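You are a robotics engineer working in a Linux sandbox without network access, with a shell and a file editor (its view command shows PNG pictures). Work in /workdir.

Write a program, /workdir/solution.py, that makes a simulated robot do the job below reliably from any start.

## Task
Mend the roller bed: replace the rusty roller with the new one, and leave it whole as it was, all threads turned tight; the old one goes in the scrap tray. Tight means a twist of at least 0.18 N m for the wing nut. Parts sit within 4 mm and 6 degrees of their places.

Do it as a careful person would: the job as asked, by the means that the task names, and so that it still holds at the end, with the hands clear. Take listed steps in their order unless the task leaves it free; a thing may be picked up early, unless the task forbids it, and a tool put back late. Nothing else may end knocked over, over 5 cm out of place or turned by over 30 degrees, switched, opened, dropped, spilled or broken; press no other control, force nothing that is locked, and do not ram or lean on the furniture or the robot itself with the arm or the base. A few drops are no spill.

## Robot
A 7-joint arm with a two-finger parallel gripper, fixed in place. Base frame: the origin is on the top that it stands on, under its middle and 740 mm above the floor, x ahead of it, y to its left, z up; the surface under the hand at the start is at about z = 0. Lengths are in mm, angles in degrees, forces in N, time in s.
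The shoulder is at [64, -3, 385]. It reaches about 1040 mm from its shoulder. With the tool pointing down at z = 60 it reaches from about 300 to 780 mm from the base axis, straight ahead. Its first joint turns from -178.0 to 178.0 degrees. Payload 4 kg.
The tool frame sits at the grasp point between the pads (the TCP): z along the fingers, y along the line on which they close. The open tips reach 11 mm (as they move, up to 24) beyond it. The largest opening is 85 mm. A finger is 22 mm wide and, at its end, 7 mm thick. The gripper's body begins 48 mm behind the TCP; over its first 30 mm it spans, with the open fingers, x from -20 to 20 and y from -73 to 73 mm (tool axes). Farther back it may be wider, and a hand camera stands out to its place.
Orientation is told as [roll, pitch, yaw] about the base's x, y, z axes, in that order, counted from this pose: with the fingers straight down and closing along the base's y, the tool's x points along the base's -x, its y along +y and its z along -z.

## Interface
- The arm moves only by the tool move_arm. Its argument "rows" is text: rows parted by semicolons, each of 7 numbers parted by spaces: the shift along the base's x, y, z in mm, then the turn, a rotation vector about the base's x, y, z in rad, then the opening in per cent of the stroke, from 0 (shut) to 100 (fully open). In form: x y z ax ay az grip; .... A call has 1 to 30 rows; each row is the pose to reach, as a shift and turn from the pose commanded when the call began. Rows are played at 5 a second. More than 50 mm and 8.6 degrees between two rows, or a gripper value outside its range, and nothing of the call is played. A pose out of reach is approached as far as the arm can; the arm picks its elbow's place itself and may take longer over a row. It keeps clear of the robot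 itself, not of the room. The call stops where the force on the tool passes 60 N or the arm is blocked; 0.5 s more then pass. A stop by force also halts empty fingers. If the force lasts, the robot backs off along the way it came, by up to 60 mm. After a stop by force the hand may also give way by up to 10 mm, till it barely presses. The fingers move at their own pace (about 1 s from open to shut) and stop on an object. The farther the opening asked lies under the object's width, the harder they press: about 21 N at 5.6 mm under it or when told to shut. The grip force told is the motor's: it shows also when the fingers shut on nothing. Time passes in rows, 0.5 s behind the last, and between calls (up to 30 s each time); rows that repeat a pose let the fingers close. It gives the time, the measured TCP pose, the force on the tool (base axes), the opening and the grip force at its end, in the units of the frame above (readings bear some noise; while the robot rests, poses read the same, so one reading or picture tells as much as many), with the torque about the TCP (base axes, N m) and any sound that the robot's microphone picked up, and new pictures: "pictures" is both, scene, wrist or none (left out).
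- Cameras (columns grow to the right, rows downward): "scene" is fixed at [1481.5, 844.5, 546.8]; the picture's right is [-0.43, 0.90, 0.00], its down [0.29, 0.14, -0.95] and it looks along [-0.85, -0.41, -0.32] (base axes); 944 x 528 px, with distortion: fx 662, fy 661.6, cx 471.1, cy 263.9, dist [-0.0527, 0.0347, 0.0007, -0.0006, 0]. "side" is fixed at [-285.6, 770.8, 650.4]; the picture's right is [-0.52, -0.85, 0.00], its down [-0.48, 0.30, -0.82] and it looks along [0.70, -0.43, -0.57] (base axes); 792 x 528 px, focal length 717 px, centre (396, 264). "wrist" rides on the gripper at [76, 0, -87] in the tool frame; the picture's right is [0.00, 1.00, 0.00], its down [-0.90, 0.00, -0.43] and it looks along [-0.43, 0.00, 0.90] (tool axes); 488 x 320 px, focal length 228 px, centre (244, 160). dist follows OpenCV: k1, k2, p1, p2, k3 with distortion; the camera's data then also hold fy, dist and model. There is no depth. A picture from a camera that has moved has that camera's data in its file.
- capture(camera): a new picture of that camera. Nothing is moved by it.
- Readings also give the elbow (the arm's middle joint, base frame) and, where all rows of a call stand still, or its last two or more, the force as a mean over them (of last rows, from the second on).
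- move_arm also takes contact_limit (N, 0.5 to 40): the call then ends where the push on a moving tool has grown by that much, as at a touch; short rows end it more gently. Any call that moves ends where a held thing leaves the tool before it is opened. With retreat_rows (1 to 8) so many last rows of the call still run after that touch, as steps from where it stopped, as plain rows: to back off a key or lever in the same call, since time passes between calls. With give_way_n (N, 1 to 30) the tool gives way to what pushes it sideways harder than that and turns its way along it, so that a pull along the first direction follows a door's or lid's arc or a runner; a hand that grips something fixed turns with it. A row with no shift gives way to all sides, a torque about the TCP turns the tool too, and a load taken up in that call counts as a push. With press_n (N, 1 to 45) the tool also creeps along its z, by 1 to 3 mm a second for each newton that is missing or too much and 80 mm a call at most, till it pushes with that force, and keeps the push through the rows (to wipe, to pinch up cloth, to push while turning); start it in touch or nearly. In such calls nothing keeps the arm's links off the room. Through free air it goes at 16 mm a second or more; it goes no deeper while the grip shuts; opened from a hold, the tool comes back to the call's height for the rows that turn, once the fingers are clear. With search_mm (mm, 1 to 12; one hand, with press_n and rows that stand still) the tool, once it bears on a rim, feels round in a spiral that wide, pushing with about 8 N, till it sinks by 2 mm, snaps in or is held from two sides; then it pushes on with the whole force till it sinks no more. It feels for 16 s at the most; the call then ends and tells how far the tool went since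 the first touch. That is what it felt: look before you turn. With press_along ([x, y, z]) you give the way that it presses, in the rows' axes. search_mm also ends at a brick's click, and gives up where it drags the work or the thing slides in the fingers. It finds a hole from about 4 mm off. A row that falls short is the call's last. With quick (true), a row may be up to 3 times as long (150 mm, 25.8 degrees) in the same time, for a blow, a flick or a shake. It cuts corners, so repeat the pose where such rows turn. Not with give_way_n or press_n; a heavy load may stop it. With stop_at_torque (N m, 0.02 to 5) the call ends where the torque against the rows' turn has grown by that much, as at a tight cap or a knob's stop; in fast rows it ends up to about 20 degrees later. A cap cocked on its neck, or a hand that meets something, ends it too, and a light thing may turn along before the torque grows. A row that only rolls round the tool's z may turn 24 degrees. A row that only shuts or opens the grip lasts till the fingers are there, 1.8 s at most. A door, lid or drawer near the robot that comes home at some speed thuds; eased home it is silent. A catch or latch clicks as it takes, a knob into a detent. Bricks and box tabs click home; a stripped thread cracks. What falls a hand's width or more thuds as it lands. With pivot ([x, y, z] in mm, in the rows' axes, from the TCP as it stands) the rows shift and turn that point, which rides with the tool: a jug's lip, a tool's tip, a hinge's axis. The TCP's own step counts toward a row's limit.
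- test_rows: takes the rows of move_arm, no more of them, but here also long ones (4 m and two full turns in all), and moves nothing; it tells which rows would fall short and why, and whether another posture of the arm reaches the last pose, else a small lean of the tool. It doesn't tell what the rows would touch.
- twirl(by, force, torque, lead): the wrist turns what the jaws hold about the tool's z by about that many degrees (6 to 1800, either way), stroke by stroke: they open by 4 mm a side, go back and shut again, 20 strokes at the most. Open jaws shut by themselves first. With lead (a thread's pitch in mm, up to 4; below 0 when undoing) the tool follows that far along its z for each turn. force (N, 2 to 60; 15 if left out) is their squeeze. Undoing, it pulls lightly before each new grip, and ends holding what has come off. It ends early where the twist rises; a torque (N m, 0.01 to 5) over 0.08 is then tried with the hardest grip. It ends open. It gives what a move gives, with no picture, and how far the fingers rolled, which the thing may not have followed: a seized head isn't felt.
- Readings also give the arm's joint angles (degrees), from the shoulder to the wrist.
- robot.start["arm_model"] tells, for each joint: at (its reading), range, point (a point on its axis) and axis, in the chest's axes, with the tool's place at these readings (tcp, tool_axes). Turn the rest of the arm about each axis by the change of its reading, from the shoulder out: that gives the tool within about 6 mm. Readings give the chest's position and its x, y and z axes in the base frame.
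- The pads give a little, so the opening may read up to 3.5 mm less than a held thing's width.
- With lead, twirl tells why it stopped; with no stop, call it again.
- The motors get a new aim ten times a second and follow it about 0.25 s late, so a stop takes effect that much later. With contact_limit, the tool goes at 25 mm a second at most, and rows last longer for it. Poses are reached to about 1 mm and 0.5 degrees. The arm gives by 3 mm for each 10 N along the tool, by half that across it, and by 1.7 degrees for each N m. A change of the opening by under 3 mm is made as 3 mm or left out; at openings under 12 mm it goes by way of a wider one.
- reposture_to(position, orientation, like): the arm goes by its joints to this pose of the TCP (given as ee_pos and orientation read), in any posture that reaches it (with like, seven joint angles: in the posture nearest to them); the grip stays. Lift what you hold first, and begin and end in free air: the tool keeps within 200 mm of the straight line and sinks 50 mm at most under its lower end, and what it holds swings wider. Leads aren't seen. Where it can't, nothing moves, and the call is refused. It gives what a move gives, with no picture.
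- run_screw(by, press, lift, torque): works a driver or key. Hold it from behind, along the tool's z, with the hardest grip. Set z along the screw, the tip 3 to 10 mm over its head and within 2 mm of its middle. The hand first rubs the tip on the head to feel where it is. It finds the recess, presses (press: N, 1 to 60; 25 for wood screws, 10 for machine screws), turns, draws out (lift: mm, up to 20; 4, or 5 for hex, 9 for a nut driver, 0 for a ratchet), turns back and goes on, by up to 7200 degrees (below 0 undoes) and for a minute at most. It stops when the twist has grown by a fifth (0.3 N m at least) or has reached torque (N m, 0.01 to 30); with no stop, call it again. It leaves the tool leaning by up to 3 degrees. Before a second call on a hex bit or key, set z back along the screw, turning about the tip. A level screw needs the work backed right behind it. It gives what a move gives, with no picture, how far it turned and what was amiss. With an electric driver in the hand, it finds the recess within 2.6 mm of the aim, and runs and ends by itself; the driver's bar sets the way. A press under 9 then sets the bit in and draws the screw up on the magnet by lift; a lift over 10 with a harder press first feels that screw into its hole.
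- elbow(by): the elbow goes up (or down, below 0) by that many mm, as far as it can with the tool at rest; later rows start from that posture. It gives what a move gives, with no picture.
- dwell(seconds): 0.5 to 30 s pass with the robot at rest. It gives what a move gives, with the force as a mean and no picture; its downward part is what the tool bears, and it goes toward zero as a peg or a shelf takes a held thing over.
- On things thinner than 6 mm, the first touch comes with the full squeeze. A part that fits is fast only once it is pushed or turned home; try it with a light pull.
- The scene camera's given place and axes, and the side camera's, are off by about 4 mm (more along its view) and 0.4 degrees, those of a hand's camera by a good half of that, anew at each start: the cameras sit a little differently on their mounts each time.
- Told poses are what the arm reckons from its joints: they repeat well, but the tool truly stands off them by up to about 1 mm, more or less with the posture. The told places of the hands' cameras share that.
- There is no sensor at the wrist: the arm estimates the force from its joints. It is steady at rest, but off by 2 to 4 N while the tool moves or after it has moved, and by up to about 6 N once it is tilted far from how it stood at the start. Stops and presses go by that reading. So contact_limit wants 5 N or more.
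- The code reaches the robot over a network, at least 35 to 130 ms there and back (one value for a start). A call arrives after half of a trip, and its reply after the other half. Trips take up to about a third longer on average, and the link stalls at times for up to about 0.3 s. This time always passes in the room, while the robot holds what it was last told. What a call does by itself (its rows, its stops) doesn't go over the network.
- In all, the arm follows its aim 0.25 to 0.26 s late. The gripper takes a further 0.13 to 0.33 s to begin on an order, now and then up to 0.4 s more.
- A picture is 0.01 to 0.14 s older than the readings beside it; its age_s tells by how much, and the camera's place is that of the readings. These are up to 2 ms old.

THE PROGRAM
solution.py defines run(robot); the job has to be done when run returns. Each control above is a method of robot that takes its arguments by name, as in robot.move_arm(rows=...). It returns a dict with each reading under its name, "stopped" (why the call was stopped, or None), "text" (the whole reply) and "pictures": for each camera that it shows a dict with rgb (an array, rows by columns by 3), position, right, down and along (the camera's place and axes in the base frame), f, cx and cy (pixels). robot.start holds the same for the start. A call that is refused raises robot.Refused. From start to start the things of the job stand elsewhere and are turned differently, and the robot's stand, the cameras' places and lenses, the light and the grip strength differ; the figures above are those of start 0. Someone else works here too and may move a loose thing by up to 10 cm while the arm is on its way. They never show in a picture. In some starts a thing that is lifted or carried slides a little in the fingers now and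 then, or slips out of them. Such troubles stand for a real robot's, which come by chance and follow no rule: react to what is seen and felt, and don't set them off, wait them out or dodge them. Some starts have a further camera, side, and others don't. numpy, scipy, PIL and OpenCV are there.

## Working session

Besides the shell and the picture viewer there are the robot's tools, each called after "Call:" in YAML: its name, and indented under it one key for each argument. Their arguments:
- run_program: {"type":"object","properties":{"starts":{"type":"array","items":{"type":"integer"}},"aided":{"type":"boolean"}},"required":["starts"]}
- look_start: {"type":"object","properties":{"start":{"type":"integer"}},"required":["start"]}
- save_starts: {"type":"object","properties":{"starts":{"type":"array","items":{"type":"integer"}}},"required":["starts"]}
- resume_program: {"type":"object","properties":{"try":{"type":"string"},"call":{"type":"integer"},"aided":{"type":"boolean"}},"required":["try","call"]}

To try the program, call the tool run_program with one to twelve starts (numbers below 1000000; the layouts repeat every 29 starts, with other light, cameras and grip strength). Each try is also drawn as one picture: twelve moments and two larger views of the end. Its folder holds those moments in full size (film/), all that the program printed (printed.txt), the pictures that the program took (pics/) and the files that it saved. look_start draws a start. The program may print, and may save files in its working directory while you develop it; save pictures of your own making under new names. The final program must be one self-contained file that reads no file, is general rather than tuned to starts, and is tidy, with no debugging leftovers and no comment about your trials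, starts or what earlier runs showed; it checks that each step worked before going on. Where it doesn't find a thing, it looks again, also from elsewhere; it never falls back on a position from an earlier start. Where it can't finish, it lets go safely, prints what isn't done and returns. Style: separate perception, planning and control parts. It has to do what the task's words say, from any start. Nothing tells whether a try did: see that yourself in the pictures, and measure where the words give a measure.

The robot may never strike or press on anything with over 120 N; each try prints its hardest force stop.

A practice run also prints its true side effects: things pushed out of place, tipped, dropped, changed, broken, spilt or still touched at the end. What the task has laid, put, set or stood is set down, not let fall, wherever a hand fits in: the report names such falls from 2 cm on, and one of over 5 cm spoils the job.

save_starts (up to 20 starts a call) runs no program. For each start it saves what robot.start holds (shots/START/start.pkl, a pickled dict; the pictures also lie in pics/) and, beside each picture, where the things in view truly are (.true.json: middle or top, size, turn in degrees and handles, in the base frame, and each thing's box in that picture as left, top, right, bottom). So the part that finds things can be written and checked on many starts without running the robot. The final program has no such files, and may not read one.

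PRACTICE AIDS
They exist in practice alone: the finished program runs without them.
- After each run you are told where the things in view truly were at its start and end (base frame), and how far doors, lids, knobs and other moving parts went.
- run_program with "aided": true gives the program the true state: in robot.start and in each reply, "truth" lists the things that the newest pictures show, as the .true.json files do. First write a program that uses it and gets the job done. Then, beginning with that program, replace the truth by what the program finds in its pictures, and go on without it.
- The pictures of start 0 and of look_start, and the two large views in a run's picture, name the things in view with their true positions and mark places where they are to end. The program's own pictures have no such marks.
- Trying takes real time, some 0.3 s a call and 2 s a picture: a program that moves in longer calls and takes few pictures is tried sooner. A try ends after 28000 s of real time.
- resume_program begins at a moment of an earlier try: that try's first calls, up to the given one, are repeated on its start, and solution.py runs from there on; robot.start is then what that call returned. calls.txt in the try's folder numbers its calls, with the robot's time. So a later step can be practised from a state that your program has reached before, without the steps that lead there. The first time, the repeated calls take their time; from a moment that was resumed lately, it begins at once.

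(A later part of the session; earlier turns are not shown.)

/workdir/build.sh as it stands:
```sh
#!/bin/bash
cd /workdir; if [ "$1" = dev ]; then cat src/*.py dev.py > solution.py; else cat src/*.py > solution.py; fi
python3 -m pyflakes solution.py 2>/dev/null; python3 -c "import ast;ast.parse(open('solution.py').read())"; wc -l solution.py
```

```bash
cd /workdir && cat src/45_nuts.py src/50_job.py; cat dev.py dev_drop.py
```

```text
# ======================================================================================
# Skills: the wing nuts
# ======================================================================================

class NutTurner:
    """Turns a wing nut on its stud in half turns of the wrist, gripping the hub along the wings."""

    SWING, OPENING = 90.0, 50.0
    THREAD_ANGLE = 360 * (THREAD_TOP - BRIDGE_TOP) / PITCH
    AIMED_TWIST, LEAST_TWIST = 0.6, 0.35

    def __init__(self, worker, nut):
        self.worker, self.arm, self.nut = worker, worker.arm, nut

    def tool_at(self, angle, foot):
        """The tool at a wrist angle, on the nut with its foot at this height."""
        stud = self.nut.seat.p
        return hand_down((stud[0], stud[1], max(foot, stud[2]) + NUT.grip[2]), bearing(stud) + angle)

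    @property
    def on_stud(self):
        return self.nut.pose.distance(self.nut.seat) < THREAD_TOP - BRIDGE_TOP + 1

    def grip(self):
        if not 13 < self.arm.set_opening(0) < NUT_SIZE[0] + 3:
            raise Lost(self.nut)

    def reach(self):
        """Come down on the nut on its stud and grip it."""
        arm, worker, foot = self.arm, self.worker, self.nut.pose.p[2]
        arm.set_opening(self.OPENING)
        worker.travel(self.tool_at(0, foot).raised(HOVER))
        wings = find_wings(arm.look(), self.nut.pose)
        tool = self.tool_at(wrap(wings - bearing(self.nut.seat.p) + 10, 180) - 10, foot)
        worker.travel(tool.raised(HOVER))
        arm.feel(tool, worker.PUSH)
        if arm.pose.distance(tool) > 3.5:
            raise Blocked("the fingers do not get down to the wing nut")
        self.grip()

    def felt_on_stud(self):
        """Whether a nut that was lost over its stud has fallen onto it."""
        nut, last = self.nut, self.nut.pose
        if np.linalg.norm((last.p - nut.seat.p)[:2]) > 25:
            return False
        try:
            nut.pose, nut.lost = nut.seat.at_height(THREAD_TOP), False
            self.reach()
        except Setback:
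            nut.pose, nut.lost = last, True
        self.worker.back_off()
        return not nut.lost

    def regrip(self, angle, foot):
        """Let go, turn the wrist back to an angle and take the nut again."""
        self.worker.held = None
        self.arm.set_opening(self.OPENING)
        if self.arm.roll(angle - wrist_angle(self.arm.aim)):
            self.arm.settle()
        self.arm.move(self.tool_at(angle, foot))
        self.grip()

    def rises(self):
        """Whether the nut follows a light pull; if it does not, the hand goes back down."""
        arm, aim, before = self.arm, self.arm.aim, self.arm.pose.p[2]
        for pull in (3, 5.5, 8):
            arm.move(aim.raised(pull))
            if arm.pose.p[2] - before > 1.5:
                return True
            if arm.lift < -4:
                break
        arm.move(aim)
        return False

    def undo(self):
        """Turn the nut off its thread and lift it off the stud."""
        arm, foot = self.arm, self.nut.pose.p[2]
        self.reach()
        for stroke in range(int(2 * self.THREAD_ANGLE / 180)):
            angle = self.SWING - wrist_angle(arm.aim)
            if not arm.roll(angle, PITCH * angle / 360, step=20 if stroke else 10, stop_at_torque=2.0):
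                raise Trouble("the wing nut is seized")
            foot = min(foot + PITCH * angle / 360, THREAD_TOP)
            self.nut.pose = self.nut.seat.at_height(foot)
            if foot > THREAD_TOP - 2.3 and self.rises() and self.lift_off():
                return
            self.regrip(-self.SWING, foot)
        raise Trouble("the wing nut does not come off")

    def lift_off(self):
        worker, aim = self.worker, self.arm.aim
        worker.held, worker.hold = self.nut, usual_hold(NUT)
        if worker.feel(aim.at_height(STUD_TOP + 12 + NUT.grip[2]), worker.PUSH):
            return True
        self.arm.move(aim.raised(-3))
        return False

    def bring(self):
        """Take the nut, from the bench or where it lies loose on its stud, and hold it over the thread."""
        worker = self.worker
        if self.on_stud:
            self.reach()
            worker.held, worker.hold = self.nut, usual_hold(NUT)
            return
        worker.take(self.nut, lambda hold: 0.0)
        heading = (self.tool_at(self.SWING, THREAD_TOP) @ worker.hold).yaw
        if not worker.hover_over(Pose.flat(*self.nut.seat.p[:2], heading, THREAD_TOP), STUD_TOP + 12 - THREAD_TOP):
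            raise Setback("the wing nut cannot be put on as it is held")

    def swing_to(self, angle, sink=0.0):
        """Turn the hand about the stud."""
        start, shares = self.arm.aim, np.linspace(0, 1, 25)[1:]
        by = angle - wrist_angle(start)
        if abs(by) > 20:
            self.arm.follow([start.swung(self.nut.seat.p, turn("z", by * t)).raised(-sink * t) for t in shares], stop_at_torque=0.6)
        self.worker.check_hold()

    def put_on(self):
        """Feel the nut down onto its thread and turn it till the thread has caught."""
        arm, worker = self.arm, self.worker
        self.bring()
        for _ in range(3):
            self.swing_to(self.SWING)
            tool = arm.aim.raised(THREAD_TOP - worker.held_pose.p[2])
            worker.feel(tool.raised(-3), worker.TOUCH)
            if arm.pose.p[2] > tool.p[2] + 2:
                worker.feel(arm.aim.raised(-4), worker.TOUCH)
            if arm.pose.p[2] > tool.p[2] + 3.5:
                arm.seek_hole(worker.TOUCH, 6)
            self.swing_to(-self.SWING, sink=PITCH)
            if not self.rises():
                worker.held, self.nut.pose = None, self.nut.seat.at_height(THREAD_TOP)
                return
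        raise Setback("the wing nut does not catch the thread")

    def tighten(self):
        """Turn a nut that has caught down the thread till it is tight."""
        arm, turned = self.arm, 90.0
        while turned < 2 * self.THREAD_ANGLE:
            self.regrip(self.SWING, THREAD_TOP - PITCH * turned / 360)
            step = 20 if turned < 0.8 * self.THREAD_ANGLE else 8
            arm.roll(-2 * self.SWING, -PITCH / 2, step, stop_at_torque=0.45)
            while arm.twist < self.AIMED_TWIST and wrist_angle(arm.aim) > 3 - self.SWING:
                arm.roll(-6 if arm.twist < 0.25 else -3)
            turned += self.SWING - wrist_angle(arm.aim)
            if arm.twist >= self.AIMED_TWIST:
                held_against = arm.twist
                arm.set_opening(self.OPENING)
                if held_against - arm.twist > self.LEAST_TWIST:
                    arm.move(arm.aim.raised(HOVER))
                    if turned < 0.7 * self.THREAD_ANGLE:
                        raise Trouble("the wing nut jams before it is down")
                    self.nut.pose = self.nut.seat
                    return
        raise Trouble("the wing nut does not get tight")


# ======================================================================================
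# The job
# ======================================================================================

class Job:
    OVERVIEW_Z = 370.0

    def __init__(self, robot):
        self.arm, self.world = Arm(robot), World()
        self.worker = Worker(self.arm, self.world)
        self.nuts, self.guides = [], []
        self.bridge = self.rusty = self.new = self.tray = None

    # ---- taking stock ----

    def overview(self, point, angle):
        """A view from high over a point, or None if the arm cannot get there."""
        arm = self.arm
        outward = unit((point - SHOULDER) * (1, 1, 0))
        radius = np.clip(np.linalg.norm((point - SHOULDER)[:2]), 330, 630)
        tool = hand_down(SHOULDER + radius * outward, bearing(point) + angle).at_height(self.OVERVIEW_Z)
        if not (arm.move(within_reach(arm.aim.at_height(self.OVERVIEW_Z))) and arm.follow(arc(arm.aim, tool, 45))):
            return None
        arm.settle()
        return arm.look()

    def first_sight_of_bed(self):
        arm = self.arm
        views = [View(picture) for picture in arm.robot.start["pictures"].values()]
        for _ in range(2):
            places = [pose.p for pose in spot_bed(views)[:3]]
            places += [SHOULDER + turn("z", swing) @ (arm.aim.p - SHOULDER) for swing in (0, -25, 25)]
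            for place in places:
                view = self.overview(place, 0)
                bed = view and find_bed(view)
                if bed:
                    return bed
            views = arm.fixed_views()
        raise Trouble("the roller bed is nowhere to be seen")

    def find_around_bed(self, views, kind, needed):
        """A thing that stands around the bed; if it is needed and not in the views, look from other places."""
        bed, known = self.world.bed, self.world.boxes()
        pose = search([view.behind(known) for view in views], kind, bed.p, 560 if kind is TRAY else 460)
        for x, y, angle in [(x, y, angle) for y, angle in ((120, 90), (-80, -90)) for x in (330, -330)] if needed else ():
            view = None if pose else self.overview(bed((x, y, 0)), angle)
            views += [view] if view else []
            pose = pose or (view and search([view.behind(known) for view in views[::-1]], kind, bed((x, y, 0)), 330))
        if needed and not pose:
            raise Trouble(f"the {kind.name} is nowhere to be seen")
        return pose and Thing(kind, pose)

    def survey(self):
        """Find the bed and all around it, and plan where the parts that come off will wait."""
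        arm, world = self.arm, self.world
        arm.set_opening(Arm.STROKE)
        bed = self.first_sight_of_bed()
        views = [view for view in (self.overview(bed.p, angle) for angle in (-95, 0, 95)) if view]
        bed, arm.mount = calibrate(views, bed)
        self.take_stock(views, bed)
        for nut, angle in zip(self.nuts, (70, -70)):
            self.worker.travel(hand_down(nut.pose.p + (0, 0, 60), bearing(nut.pose.p) + angle))
            views.append(arm.look())
        bed, arm.mount = calibrate(views, bed)
        self.take_stock(views, bed)
        world.bench = Bench(views, bed)
        for thing in self.guides + [self.bridge] + self.nuts:
            thing.parking = plan_waiting(world, thing)

    def take_stock(self, views, bed):
        def part(kind, x, y, yaw, z):
            seat = bed @ Pose.flat(x, y, yaw, z)
            return Thing(kind, seat, seat)

        world, slot = self.world, find_rusty_slot(views, bed)
        self.nuts = [part(NUT, 0, y, 0, BRIDGE_TOP) for y in (-RAIL_Y, RAIL_Y)]
        self.guides = [part(GUIDE, 0, y, 0, RAIL_TOP) for y in (-RAIL_Y, RAIL_Y)]
        self.bridge, self.rusty = part(BRIDGE, 0, 0, 90, GUIDE_TOP), part(RUSTY_ROLLER, slot, 0, 90, SLOT_Z)
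        world.bed, world.things = bed, self.nuts + self.guides + [self.bridge, self.rusty]
        world.fixed = STAND_BOXES + moved(FRAME_BOXES, bed)
        world.fixed += [box for x in SLOTS_X if x != slot for box in part(NEW_ROLLER, x, 0, 90, SLOT_Z).boxes]
        found = {}
        for kind in (LEAFLET, TRAY, NEW_ROLLER, REST):
            found[kind] = self.find_around_bed(views, kind, needed=kind in (TRAY, NEW_ROLLER))
            world.things += [found[kind]] if found[kind] else []
        self.tray, self.new = found[TRAY], found[NEW_ROLLER]
        self.new.seat = self.rusty.seat
        if not found[REST] and self.new.pose.p[2] > ROLLER_RADIUS + 4:
            world.things.append(Thing(REST, self.new.pose.at_height(0)))

    # ---- the steps ----

    def persist(self, thing, step):
        """Do a step till it has worked. After a setback, first find the thing again and stand it up."""
        worker, setback = self.worker, None
        for _ in range(10):
            try:
                if worker.held:
                    worker.park()
                if thing.lost and not (thing.kind is NUT and NutTurner(worker, thing).felt_on_stud()):
                    worker.locate(thing)
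                if thing.kind.upright:
                    worker.stand_up(thing)
                else:
                    step(thing)
                    return
            except Setback as latest:
                setback = latest
                worker.back_off()
        raise Trouble(setback or f"the {thing.kind.name} does not stand up")

    def setting_cost(self, thing, goal):
        return lambda hold: plan_setting(self.world, thing, hold, goal)[0] if goal else 0.0

    def remove(self, thing):
        turner = NutTurner(self.worker, thing)
        if thing.parking and thing.pose.near(thing.parking, 20, 45 if thing.kind is NUT else 5):
            return
        if thing.kind is NUT and turner.on_stud:
            turner.undo()
        else:
            self.worker.take(thing, self.setting_cost(thing, thing.parking))
        self.worker.park()

    def in_tray(self, pose):
        ends = self.tray.pose.local(pose(grid((-ROLLER_BODY / 2, ROLLER_BODY / 2), [0], [0])))
        return bool(np.all(np.abs(ends) < np.multiply(TRAY_SIZE, (0.5, 0.5, 0.9))))

    def scrap(self, roller):
        if not self.in_tray(roller.pose):
            self.worker.take(roller, lambda hold: plan_scrapping(self.world, roller, hold, self.tray)[0])
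            self.lay_in_tray(roller)
            roller.pose = self.worker.see_again(roller)
            if not self.in_tray(roller.pose):
                raise Lost(roller)

    def lay_in_tray(self, roller):
        arm, worker, tray = self.arm, self.worker, self.tray
        for _ in range(4):
            _, pose = plan_scrapping(self.world, roller, worker.hold, tray)
            if pose is None:
                break
            worker.travel((pose @ worker.hold.inverse()).raised(HOVER))
            seen = recheck([worker.look_for(tray)], TRAY, tray.pose)
            if seen and seen.near(tray.pose, 4, 2):
                worker.inspect()
                tool = pose @ worker.hold.inverse()
                worker.feel(tool, worker.TOUCH)
                if arm.pose.p[2] > tool.p[2] + 2:
                    worker.feel(tool, worker.TOUCH)
                worker.inspect()
                if worker.held_pose.near(level(roller.kind, pose), 7, 5):
                    worker.let_go(spare=8)
                    roller.pose = level(roller.kind, pose).at_height(TRAY_FLOOR + ROLLER_RADIUS)
                    return
                worker.feel(tool.raised(HOVER), worker.PULL)
            if seen:
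                tray.pose = seen
            else:
                worker.locate(tray)
        raise Setback("the rusty roller could not be laid in the tray")

    def fit(self, thing):
        worker = self.worker
        if not thing.seated:
            worker.take(thing, self.setting_cost(thing, thing.seat))
            worker.insert()
            if not worker.in_seat(thing, worker.see_again(thing)):
                raise Lost(thing)
        thing.pose, thing.parking = thing.seat, None

    def fasten(self, nut):
        turner = NutTurner(self.worker, nut)
        turner.put_on()
        turner.tighten()
        nut.parking = None

    def steps(self):
        """What is to be done, in order: (in words, thing, step)."""
        return ([("take off a wing nut", nut, self.remove) for nut in self.nuts]
                + [("take off the bridge", self.bridge, self.remove)]
                + [("take off a side guide", guide, self.remove) for guide in self.guides]
                + [("lay the rusty roller in the scrap tray", self.rusty, self.scrap),
                   ("fit the new roller", self.new, self.fit)]
                + [("put back a side guide", guide, self.fit) for guide in self.guides]
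                + [("put back the bridge", self.bridge, self.fit)]
                + [("turn a wing nut on and tight", nut, self.fasten) for nut in self.nuts])

    def withdraw(self):
        """Set down what is held, open the fingers and take the hand up and clear."""
        arm, worker = self.arm, self.worker
        try:
            if worker.held:
                worker.park()
        except Trouble:
            arm.feel(arm.aim.at_height(NUT.grip[2]), worker.TOUCH)
        worker.held = None
        worker.back_off()
        arm.move(within_reach(arm.aim.at_height(max(arm.aim.p[2], 260))))

    def run(self):
        to_do = [("find the things and mend the bed",)]
        try:
            self.survey()
            to_do = self.steps()
            while to_do:
                self.persist(*to_do[0][1:])
                to_do.pop(0)
        except (Trouble, self.arm.robot.Refused) as trouble:
            print(f"Stopped: {trouble}. Not done: " + "; ".join(step[0] for step in to_do) + ".")
        else:
            print("The roller bed is mended.")
        self.withdraw()


def run(robot):
    Job(robot).run()


# ---- development logging ----
import time as _time, pickle as _pickle, traceback as _tb
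np.set_printoptions(precision=1, suppress=True, linewidth=220)
_L = open('log.txt', 'w'); _C = open('all.txt', 'w'); _S = dict(depth=0, n=0, job=None, looks=[], ev=[])
def _log(*a): print('  ' * _S['depth'] + ' '.join(str(x) for x in a), file=_L, flush=True)
def _p(p):
    if p is None or p is False: return str(p)
    return '%s%s' % (p.p, Rotation.from_matrix(p.R).as_euler('xyz', degrees=True))
def _h(h): return 'None' if h is None else '%s%s' % (h.p, Rotation.from_matrix(TOOL_DOWN.T @ turn('z', 180) @ h.R).as_rotvec(degrees=True))
_note = Arm.note
def _note2(self, r):
    _note(self, r); _S['n'] += 1
    print('#%d t%.1f' % (_S['n'] - 1, r['t']), _p(self.pose), 'aim', _p(getattr(self, 'aim', None)), 'F', r['force'], 'T', r['wrist_torque'], 'w', self.width, np.array(r['joint angles']).round(), (r['stopped'] or '')[:60], file=_C, flush=True)
    if _S['n'] > 1 and (r['stopped'] or r.get('sounds') or r.get('sound')):
        _log('#%d t%.0f' % (_S['n'] - 1, r['t']), self.pose.p, 'F', r['force'], 'Tz', self.twist, 'w', self.width, (r['stopped'] or '')[:110], r.get('sounds') or r.get('sound') or '')
Arm.note = _note2
_play = Arm.play
def _play2(self, *a, **k):
    r = _play(self, *a, **k)
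    if not r and not self.reading['stopped']: _log('SHORT #%d' % (_S['n'] - 1), _p(self.pose), self.reading['text'][:420].replace('\n', ' | '))
    return r
Arm.play = _play2
_look = Arm.look
def _look2(self):
    v = _look(self); w = _S['job'].worker
    _S['looks'].append(dict(n=_S['n'] - 1, pic={k: x for k, x in self.reading['pictures']['wrist'].items() if k != 'rgb'}, mount=self.mount, tool=(self.pose.p, self.pose.R), width=self.width,
        truth=self.reading.get('truth'), held=w.held and w.held.kind.name, hold=w.held and (w.hold.p, w.hold.R)))
    return v
Arm.look = _look2
def _true(kind, pose):
    T = _S['job'].arm.reading.get('truth') or []
    name = {'bridge': 'gauge bridge'}.get(kind.name, kind.name)
    if kind.upright: kind, pose = kind.upright, pose @ kind.standing
    T = [t for t in T if t['name'] == name]
    if not T or pose is None: return ''
    c = pose((0, 0, 0 if kind.round else kind.boxes[0].high[2] / 2))
    t = min(T, key=lambda t: np.linalg.norm(c - t['centre']))
    return 'ERR %s yaw %.1f tilt %s' % (c - t['centre'], wrap(pose.yaw - t['yaw'] - (0 if kind in (NUT, GUIDE) else 90), 180), t['tilt'])
def _wrap(cls, name, show=None):
    f = getattr(cls, name)
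    def g(self, *a, **k):
        th = [x for x in a if isinstance(x, Thing)]
        _log('>', name, th[0].kind.name if th else '', '#%d' % (_S['n'] - 1)); _S['depth'] += 1
        if name in ('locate', 'stand_up', 'draw_free'): _S['ev'].append('%s %s #%d' % (name, th[0].kind.name, _S['n'] - 1))
        if name == 'back_off': _S['ev'].append('back #%d' % (_S['n'] - 1))
        _S['q'] = 0
        try:
            r = f(self, *a, **k)
            if show: _log('=', show(self, r, *a))
            return r
        except Exception as e:
            _log('!', repr(e)); raise
        finally: _S['depth'] -= 1
    setattr(cls, name, g)
def _after(cls, name, show):
    f = getattr(cls, name)
    def g(self, *a, **k):
        _S['q'] = 0; r = f(self, *a, **k); _log(name, '#%d' % (_S['n'] - 1), show(self, r, *a)); return r
    setattr(cls, name, g)
_fit = fit_edges
def fit_edges(*a, **k):
    r = _fit(*a, **k); _S['q'] = max(r[1], _S.get('q', 0)); return r
_after(Worker, 'inspect', lambda s, r: '%s q%.2f %s %s' % (r, _S['q'], _h(s.hold), _true(s.held.kind, s.arm.pose @ s.hold)))
_after(Worker, 'still_there', lambda s, r, t, g, d: '%s q%.2f %s %s' % (r, _S['q'], _p(g.pose), _true(t.kind, g.pose)))
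_wrap(Worker, 'see_again', lambda s, r, t: 'q%.2f %s %s' % (_S['q'], t.seat and _p(t.seat.inverse() @ r), _true(t.kind, r)))
_after(NutTurner, 'rises', lambda s, r: '%s %s' % (r, s.arm.pose.p))
_after(NutTurner, 'grip', lambda s, r: '%s w%s' % (s.arm.pose.p - s.nut.seat.p, s.arm.width))
for _n in ('take', 'park', 'let_go', 'lift', 'stand_up', 'back_off', 'draw_free'): _wrap(Worker, _n)
_wrap(Worker, 'insert', lambda s, r, *a: r)
_wrap(Worker, 'locate', lambda s, r, t: '%s %s %s' % ('TOPPLED' if t.kind.upright else '', _p(t.pose), _true(t.kind, t.pose)))
for _n in ('undo', 'put_on', 'tighten', 'felt_on_stud', 'reach', 'bring'): _wrap(NutTurner, _n, lambda s, r: r)
for _n in ('remove', 'scrap', 'fit', 'fasten', 'lay_in_tray'): _wrap(Job, _n)
_wrap(Job, 'survey', lambda s, r: '%s mount %s\n' % (_p(s.world.bed), s.arm.mount) + '\n'.join('    %s %s -> %s' % (t.kind.name, _p(t.pose), _p(t.parking)) for t in s.world.things))
_ch = Worker.check_hold
def _ch2(self):
    try: _ch(self)
    except Lost as e:
        _S['ev'].append('DROP %s #%d z%.0f' % (str(e)[4:16], _S['n'] - 1, self.arm.pose.p[2])); raise
Worker.check_hold = _ch2
def run(robot):
    _S['job'] = Job(robot)
    try: _S['job'].run()
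    except Exception: print(_tb.format_exc()[-700:])
    print('; '.join(_S['ev']), 'calls', _S['n'], 't', _S['job'].arm.reading['t'])
    _pickle.dump(_S['looks'], open('looks.pkl', 'wb'))

# ---- induced drops (development) ----
_R = np.random.default_rng(); _D = dict(left=None, who=None, count={})
_follow = Arm.follow
def _follow2(self, poses, **k):
    w = _S['job'].worker; poses = list(poses)
    if w.held is None or 'stop_at_torque' in k:
        if w.held is None: _D['who'] = None
        return _follow(self, poses, **k)
    if _D['who'] is not w.held:
        _D['who'] = w.held; n = _D['count'].get(w.held, 0)
        _D['left'] = _R.uniform(0, 400) if _R.random() < CHANCE and n < MOST and w.held.kind.name in WHICH else 1e9
    at = self.aim
    for i, p in enumerate(poses):
        d = at.distance(p)
        if d > _D['left']:
            _follow(self, poses[:i] + [at.toward(p, _D['left'] / d)], **k)
            _D['count'][w.held] = _D['count'].get(w.held, 0) + 1; _D['left'] = 1e9
            self.opening = self.width + 14
            rest = poses[i:i + 3]; rest = rest if rest[-1].p[2] >= self.aim.p[2] - 1 else [self.aim]
            _follow(self, rest); self.play([self.STILL] * 2); self.set_opening(0)
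            return False
        _D['left'] -= d; at = p
    return _follow(self, poses, **k)
Arm.follow = _follow2
```

```bash
cd /workdir && ./build.sh dev
```

```text
2068 solution.py
```

Call:
run_program:
  starts: [0,1,6,7,8,10]
  aided: true

```text
start 0: the program ran to its end; ended at 935 s after 550 calls; force stops 0; side effects: none; picture: runs/026_start0/film.png
truly, at the start (base frame, mm): roller middle [546.0, 380.0, 47.0], turned 180.0 degrees; roller middle [482.0, 380.0, 47.0], turned 180.0 degrees; new roller middle [683.0, 360.0, 27.0], turned 180.0 degrees; roller middle [354.0, 380.0, 47.0], turned 180.0 degrees; side guide middle [450.0, 475.0, 68.0], turned -180.0 degrees; side guide middle [450.0, 285.0, 68.0], turned -180.0 degrees; gauge bridge middle [450.0, 380.0, 97.0], turned -180.0 degrees; wing nut middle [450.0, 475.0, 123.0], turned -180.0 degrees; wing nut middle [450.0, 285.0, 123.0], turned -180.0 degrees; rusty roller middle [418.0, 380.0, 47.0], turned 180.0 degrees; bed scrap top [128.0, 301.0, 4.0], turned -178.0 degrees; scrap tray middle [128.0, 301.0, 20.0], turned -178.0 degrees; leaflet middle [530.0, 53.0, 133.0], turned -178.0 degrees
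truly, at the end (base frame, mm): roller middle [546.0, 380.0, 47.0], turned 180.0 degrees; roller middle [482.0, 380.0, 47.0], turned 180.0 degrees; new roller middle [417.0, 381.0, 47.0], turned 180.0 degrees; roller middle [354.0, 380.0, 47.0], turned 180.0 degrees; side guide middle [449.0, 476.0, 68.0], turned -180.0 degrees; side guide middle [451.0, 286.0, 68.0], turned -180.0 degrees; gauge bridge middle [450.0, 381.0, 97.0], turned -180.0 degrees; wing nut middle [450.0, 475.0, 123.0], turned -82.0 degrees; wing nut middle [450.0, 285.0, 123.0], turned -95.0 degrees; rusty roller middle [129.0, 310.0, 23.0], turned -178.0 degrees; bed scrap top [128.0, 301.0, 4.0], turned -178.0 degrees; scrap tray middle [128.0, 301.0, 20.0], turned -178.0 degrees
The roller bed is mended.
DROP wing nut is  #361 z165; back #361; locate wing nut #363; back #548 calls 551 t 935.2

start 1: the program ran to its end; ended at 977 s after 522 calls; force stops 0; side effects: none; picture: runs/026_start1/film.png
truly, at the start (base frame, mm): roller middle [271.0, 371.0, 47.0], turned 45.0 degrees; roller middle [317.0, 416.0, 47.0], turned 45.0 degrees; new roller middle [161.0, 288.0, 27.0], turned 45.0 degrees; roller middle [407.0, 506.0, 47.0], turned 45.0 degrees; side guide middle [407.0, 371.0, 68.0], turned 45.0 degrees; side guide middle [272.0, 506.0, 68.0], turned 45.0 degrees; gauge bridge middle [339.0, 438.0, 97.0], turned 45.0 degrees; wing nut middle [407.0, 371.0, 123.0], turned 45.0 degrees; wing nut middle [272.0, 506.0, 123.0], turned 45.0 degrees; rusty roller middle [362.0, 461.0, 47.0], turned 45.0 degrees; bed scrap top [469.0, 721.0, 4.0], turned 20.0 degrees
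truly, at the end (base frame, mm): roller middle [271.0, 371.0, 47.0], turned 45.0 degrees; roller middle [317.0, 416.0, 47.0], turned 45.0 degrees; new roller middle [361.0, 463.0, 47.0], turned 45.0 degrees; roller middle [407.0, 506.0, 47.0], turned 45.0 degrees; side guide middle [408.0, 371.0, 68.0], turned 45.0 degrees; side guide middle [273.0, 506.0, 68.0], turned 45.0 degrees; gauge bridge middle [340.0, 439.0, 97.0], turned 45.0 degrees; wing nut middle [407.0, 371.0, 123.0], turned -89.0 degrees; wing nut middle [272.0, 506.0, 123.0], turned 122.0 degrees; rusty roller middle [463.0, 721.0, 23.0], turned 21.0 degrees; bed scrap top [469.0, 721.0, 4.0], turned 20.0 degrees; leaflet middle [27.0, 558.0, 133.0], turned 41.0 degrees; scrap tray middle [469.0, 721.0, 20.0], turned 20.0 degrees
The roller bed is mended.
back #520 calls 523 t 977.0

start 6: the program ran to its end; ended at 918 s after 521 calls; force stops 0; side effects: none; picture: runs/026_start6/film.png
truly, at the start (base frame, mm): roller middle [236.0, 335.0, 47.0], turned 45.0 degrees; roller middle [281.0, 380.0, 47.0], turned 45.0 degrees; new roller middle [126.0, 253.0, 27.0], turned 45.0 degrees; roller middle [372.0, 471.0, 47.0], turned 45.0 degrees; side guide middle [371.0, 336.0, 68.0], turned 45.0 degrees; side guide middle [237.0, 470.0, 68.0], turned 45.0 degrees; gauge bridge middle [304.0, 403.0, 97.0], turned 45.0 degrees; wing nut middle [371.0, 336.0, 123.0], turned 45.0 degrees; wing nut middle [237.0, 470.0, 123.0], turned 45.0 degrees; rusty roller middle [327.0, 426.0, 47.0], turned 45.0 degrees; bed scrap top [436.0, 699.0, 4.0], turned 33.0 degrees
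truly, at the end (base frame, mm): roller middle [236.0, 335.0, 47.0], turned 45.0 degrees; roller middle [281.0, 380.0, 47.0], turned 45.0 degrees; new roller middle [326.0, 425.0, 47.0], turned 45.0 degrees; roller middle [372.0, 471.0, 47.0], turned 45.0 degrees; side guide middle [372.0, 337.0, 68.0], turned 45.0 degrees; side guide middle [237.0, 471.0, 68.0], turned 45.0 degrees; gauge bridge middle [305.0, 404.0, 97.0], turned 45.0 degrees; wing nut middle [371.0, 336.0, 123.0], turned -78.0 degrees; wing nut middle [237.0, 470.0, 123.0], turned 119.0 degrees; rusty roller middle [434.0, 698.0, 23.0], turned 33.0 degrees; bed scrap top [436.0, 699.0, 4.0], turned 33.0 degrees; leaflet middle [-7.0, 624.0, 133.0], turned 48.0 degrees; scrap tray middle [436.0, 699.0, 20.0], turned 33.0 degrees
The roller bed is mended.
back #519 calls 522 t 918.2

start 7: the program ran to its end; ended at 861 s after 534 calls; force stops 0; side effects: none; picture: runs/026_start7/film.png
truly, at the start (base frame, mm): roller middle [655.0, -117.0, 47.0], turned 135.0 degrees; roller middle [610.0, -72.0, 47.0], turned 135.0 degrees; new roller middle [737.0, -228.0, 27.0], turned 135.0 degrees; roller middle [519.0, 19.0, 47.0], turned 135.0 degrees; side guide middle [654.0, 18.0, 68.0], turned 135.0 degrees; side guide middle [520.0, -116.0, 68.0], turned 135.0 degrees; gauge bridge middle [587.0, -49.0, 97.0], turned 135.0 degrees; wing nut middle [654.0, 18.0, 123.0], turned 135.0 degrees; wing nut middle [520.0, -116.0, 123.0], turned 135.0 degrees; rusty roller middle [564.0, -27.0, 47.0], turned 135.0 degrees; bed scrap top [317.0, 143.0, 4.0], turned 144.0 degrees; scrap tray middle [317.0, 143.0, 20.0], turned 144.0 degrees
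truly, at the end (base frame, mm): roller middle [655.0, -117.0, 47.0], turned 135.0 degrees; roller middle [610.0, -72.0, 47.0], turned 135.0 degrees; new roller middle [565.0, -26.0, 47.0], turned 135.0 degrees; roller middle [519.0, 19.0, 47.0], turned 135.0 degrees; side guide middle [437.0, 82.0, 14.0], turned -135.0 degrees; side guide middle [448.0, -181.0, 14.0], turned 135.0 degrees; gauge bridge middle [639.0, -366.0, 15.0], turned 97.0 degrees; wing nut middle [671.0, 98.0, 11.0], turned 172.0 degrees; wing nut middle [438.0, -101.0, 11.0], turned -137.0 degrees; rusty roller middle [318.0, 141.0, 23.0], turned 144.0 degrees; bed scrap top [317.0, 143.0, 4.0], turned 144.0 degrees; scrap tray middle [317.0, 143.0, 20.0], turned 144.0 degrees; leaflet middle [293.0, -245.0, 133.0], turned 138.0 degrees
Stopped: the hand did not get through. Not done: put back a side guide; put back a side guide; put back the bridge; turn a wing nut on and tight; turn a wing nut on and tight.
DROP new roller i #278 z70; back #278; locate new roller #280; back #322; back #344; back #368; back #390; back #412; back #434; back #456; back #478; back #500; back #521; back #532 calls 535 t 860.8

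start 8: the program ran to its end; ended at 813 s after 477 calls; force stops 0; side effects: none; picture: runs/026_start8/film.png
truly, at the start (base frame, mm): roller middle [165.0, 264.0, 47.0], turned 45.0 degrees; roller middle [211.0, 310.0, 47.0], turned 45.0 degrees; new roller middle [75.0, 460.0, 19.0], turned -48.0 degrees; roller middle [301.0, 400.0, 47.0], turned 45.0 degrees; side guide middle [300.0, 265.0, 68.0], turned 45.0 degrees; side guide middle [166.0, 400.0, 68.0], turned 45.0 degrees; gauge bridge middle [233.0, 332.0, 97.0], turned 45.0 degrees; wing nut middle [300.0, 265.0, 123.0], turned 45.0 degrees; wing nut middle [166.0, 400.0, 123.0], turned 45.0 degrees; rusty roller middle [256.0, 355.0, 47.0], turned 45.0 degrees; bed scrap top [399.0, 701.0, 4.0], turned 11.0 degrees; leaflet middle [-12.0, 605.0, 133.0], turned 41.0 degrees
truly, at the end (base frame, mm): roller middle [165.0, 264.0, 47.0], turned 45.0 degrees; roller middle [211.0, 310.0, 47.0], turned 45.0 degrees; new roller middle [255.0, 355.0, 47.0], turned 45.0 degrees; roller middle [301.0, 400.0, 47.0], turned 45.0 degrees; side guide middle [301.0, 265.0, 68.0], turned 45.0 degrees; side guide middle [167.0, 400.0, 68.0], turned 45.0 degrees; gauge bridge middle [233.0, 332.0, 97.0], turned 45.0 degrees; wing nut middle [300.0, 265.0, 123.0], turned 103.0 degrees; wing nut middle [166.0, 400.0, 130.0], turned 4.0 degrees; rusty roller middle [391.0, 698.0, 23.0], turned 11.0 degrees; bed scrap top [399.0, 701.0, 4.0], turned 11.0 degrees; leaflet middle [-12.0, 605.0, 133.0], turned 41.0 degrees
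Stopped: row 1 steps farther than a row can; nothing moved. Not done: turn a wing nut on and tight.
DROP wing nut is  #441 z165; back #441; locate wing nut #443; back #474 calls 477 t 812.7

start 10: the program ran to its end; ended at 53 s after 21 calls; force stops 0; side effects: none; picture: runs/026_start10/film.png
truly, at the start (base frame, mm): roller middle [726.0, -188.0, 47.0], turned 135.0 degrees; roller middle [680.0, -143.0, 47.0], turned 135.0 degrees; new roller middle [808.0, -298.0, 27.0], turned 135.0 degrees; roller middle [590.0, -52.0, 47.0], turned 135.0 degrees; side guide middle [725.0, -53.0, 68.0], turned 135.0 degrees; side guide middle [591.0, -187.0, 68.0], turned 135.0 degrees; gauge bridge middle [658.0, -120.0, 97.0], turned 135.0 degrees; wing nut middle [725.0, -53.0, 123.0], turned 135.0 degrees; wing nut middle [591.0, -187.0, 123.0], turned 135.0 degrees; rusty roller middle [635.0, -97.0, 47.0], turned 135.0 degrees; bed scrap top [299.0, 85.0, 4.0], turned 143.0 degrees; scrap tray middle [299.0, 85.0, 20.0], turned 143.0 degrees
truly, at the end (base frame, mm): roller middle [726.0, -188.0, 47.0], turned 135.0 degrees; roller middle [680.0, -143.0, 47.0], turned 135.0 degrees; new roller middle [808.0, -298.0, 27.0], turned 135.0 degrees; roller middle [590.0, -52.0, 47.0], turned 135.0 degrees; side guide middle [725.0, -53.0, 68.0], turned 135.0 degrees; side guide middle [591.0, -187.0, 68.0], turned 135.0 degrees; gauge bridge middle [658.0, -120.0, 97.0], turned 135.0 degrees; wing nut middle [725.0, -53.0, 123.0], turned 135.0 degrees; wing nut middle [591.0, -187.0, 123.0], turned 135.0 degrees; rusty roller middle [635.0, -97.0, 47.0], turned 135.0 degrees; bed scrap top [299.0, 85.0, 4.0], turned 143.0 degrees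; leaflet middle [442.0, -287.0, 133.0], turned 142.0 degrees
Stopped: there is no free place for the bridge. Not done: find the things and mend the bed.
back #19 calls 22 t 53.3
```

```bash
cd /workdir && sed -n 1,16p runs/026_start7/log.txt | cut -c1-200; grep -n "fit side guide" runs/026_start7/log.txt | head -2; awk '/> fit side guide/{c++} c>=1' runs/026_start7/log.txt | head -30 | cut -c1-520; echo; tail -22 runs/026_start8/log.txt | cut -c1-260
```

```text
> survey  #0
  = [587.  -49.2   0.7][  0.    0.  135.1] mount [-1.3 -0.4  4.4  0.3  0.1  0.2]
    wing nut [654.1  18.1 112.7][  0.    0.  135.1] -> [671.   98.8   0. ][   0.     0.  -164.9]
    wing nut [ 519.9 -116.4  112.7][  0.    0.  135.1] -> [ 439.  -101.2    0. ][   0.     0.  -134.9]
    side guide [654.1  18.1  54.7][  0.    0.  135.1] -> [439.   82.8   0. ][   0.     0.  -134.9]
    side guide [ 519.9 -116.4   54.7][  0.    0.  135.1] -> [ 447.  -181.2    0. ][  0.    0.  135.1]
    bridge [587.  -49.2  82.7][   0.     0.  -134.9] -> [ 639.  -365.2    0. ][   0.     0.  -172.4]
    rusty roller [564.4 -26.6  47.7][   0.     0.  -134.9] -> None
    leaflet [ 357.8 -175.2    0.1][  0.    0.  137.7] -> None
    scrap tray [317.1 142.1   0.4][ 0.   0.  54.3] -> None
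    new roller [ 738.4 -228.1   27. ][ 0.   0.1 45.1] -> None
    roller rest [ 737.4 -226.6   -0. ][ 0.   0.  45.6] -> None
> remove wing nut #19
  > undo  #19
    > reach  #19
      grip #27 [-0.  -0.1 26. ] w16.7
148:> fit side guide #309
165:> fit side guide #331
> fit side guide #309
  > take side guide #309
    still_there #313 True q1.00 [440.1  82.9   0.3][   0.     0.  -134.6] ERR [ 1.1 -0.1  0.3] yaw 0.4 tilt 0
    still_there #316 True q1.00 [440.1  82.8   0.6][   0.     0.  -134.7] ERR [ 1.1 -0.2  0.6] yaw 0.3 tilt 0
    inspect #318 True q1.00 [ 0.1  1.2 29.1][  -0.3   -0.3 -180. ] ERR [1.2 0.2 0.9] yaw 0.3 tilt 0
    > lift  #318
      inspect #320 True q1.00 [ 0.5  1.1 30.1][  -0.4   -0.3 -180. ] ERR [ 1.2 -0.3  1.2] yaw 0.3 tilt 0
  > insert  #320
    SHORT #322 [637.8  27.3 166.2][-179.9   -0.2  -37.5] t: 554.6 | ee_pos: [637.8, 27.3, 166.2] | orientation: [-0.1, 0.2, 142.5] | force: [-1.0, -0.3, -2.7] | wrist_torque: [0.04, -0.14, 0.03] | gripper_width: 23.9 | grip_force: 22.4 | joint angles: [35.9, 84.2, 100.1, 77.3, 93.4, -100.9, -175.4] | elbow: [407.2, 236.2, 421.0] | out of reach, approached as far as the arm can: row 13 (row 13: joint 7 at its end (1 is at the shoulder); short by 19.0 mm and 7.0 degrees) | joints allow a turn a
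    ! Blocked('the hand did not get through')
  ! Blocked('the hand did not get through')
> back_off  #322
> park  #323
  inspect #326 True q1.00 [ 0.3  1.3 30.3][  -0.4   -0.3 -180. ] ERR [ 1.8 -0.4  1.5] yaw 0.0 tilt 0
  #328 t567 [438.6  83.   31.5] F [-0.1, -0.2, -1.8] Tz -0.03 w 23.9 stopped in row 2: the force on the tool changed by as much as was asked; the commanded pose now lies on the ro 
  inspect #329 True q1.00 [ 0.3  1.  30.4][  -0.7   -0.3 -180. ] ERR [ 1.7 -0.2  1.2] yaw 0.0 tilt 0
  > let_go  #329
> fit side guide #331
  > take side guide #331
    still_there #335 True q1.00 [439.   82.5   0.3][   0.    0. -135.] ERR [ 1.  -0.5  0.3] yaw 0.0 tilt 0
    still_there #338 True q1.00 [439.3  82.5   0.6][   0.    0. -135.] ERR [ 1.3 -0.5  0.6] yaw 0.0 tilt 0
    inspect #340 True q1.00 [-0.   0.9 29.3][  -0.3    0.3 -179.9] ERR [0.9 0.3 0.9] yaw -0.0 tilt 0
    > lift  #340
      inspect #342 True q1.00 [ 0.5  0.8 28.9][  -0.1    0.3 -179.9] ERR [1.9 0.1 1.2] yaw -0.0 tilt 0
  > insert  #342
    SHORT #344 [637.3  26.2 165. ][-179.9   -0.3  -37.5] t: 586.6 | ee_pos: [637.3, 26.2, 165.0] | orientation: [-0.1, 0.3, 142.5] | force: [-0.9, 0.2, -3.3] | wrist_torque: [-0.1, -0.07, -0.1] | gripper_width: 23.9 | grip_force: 22.4 | joint angles: [36.0, 83.8, 99.3, 77.5, 94.0, -100.1, -175.1] | elbow: [406.0, 236.1, 424.2] | out of reach, approached as far as the arm can: row 13 (row 13: joint 7 at its end (1 is at the shoulder); short by 19.0 mm and 7.0 degrees) | joints allow a turn abo
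    ! Blocked('the hand did not get through')
  ! Blocked('the hand did not get through')
> back_off  #344
  SHORT #345 [635.8  28.2 198.2][180.   -0.3 -36.9] t: 588.5 | ee_pos: [635.8, 28.2, 198.2] | orientation: [0.0, 0.3, 143.1] | force: [0.9, -0.4, -4.5] | wrist_torque: [0.03, 0.08, 0.02] | gripper_width: 23.9 | grip_force: 22.6 | joint angles: [36.0, 80.9, 100.9, 76.3, 96.4, -102.3, -175.1] | elbow: [403.9, 233.9, 445.0] | out of reach, approached as far as the arm can: row 2 (row 2: joint 7 at its end (1 is at the shoulder); short by 12.0 mm and 1.0 degrees) | joints allow a turn about 

> back_off  #441
> felt_on_stud  #443
  = False
> locate wing nut #443
  =  [106.2 391.5   0. ][  0.    0.  152.8] ERR [ 0.2 -0.5 -0.1] yaw -0.2 tilt 0
> fasten wing nut #452
  > put_on  #452
    > bring  #452
      > take wing nut #452
        still_there #457 True q0.84 [106.3 392.    0.1][  0.    0.  152.9] ERR [ 0.3 -0.  -0.1] yaw -0.1 tilt 0
        still_there #460 True q0.84 [106.2 392.    0.1][  0.   0. 153.] ERR [ 0.2  0.  -0.1] yaw -0.0 tilt 0
        inspect #462 False q0.61 [ 9.   0.2 24.8][ -2.5 -19.8  14.8] ERR [ 0.2  0.  -0.1] yaw -0.0 tilt 0
        > lift  #462
          inspect #464 False q0.57 [ 9.   0.2 24.8][ -2.5 -19.8  14.8] ERR [-0.1  0.2 -0.5] yaw 0.0 tilt 0
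      = None
    #468 t799 [166.4 399.2 145.9] F [2.1, 0.0, 3.3] Tz 0.19 w 16.1 stopped in row 1: the force on the tool changed by as much as was asked; the commanded pose now lies on the ro 
    rises #473 False [166.1 399.7 145.3]
    = None
  > tighten  #473
    ! Refused('row 1 steps farther than a row can; nothing moved')
  ! Refused('row 1 steps farther than a row can; nothing moved')
> back_off  #474
```

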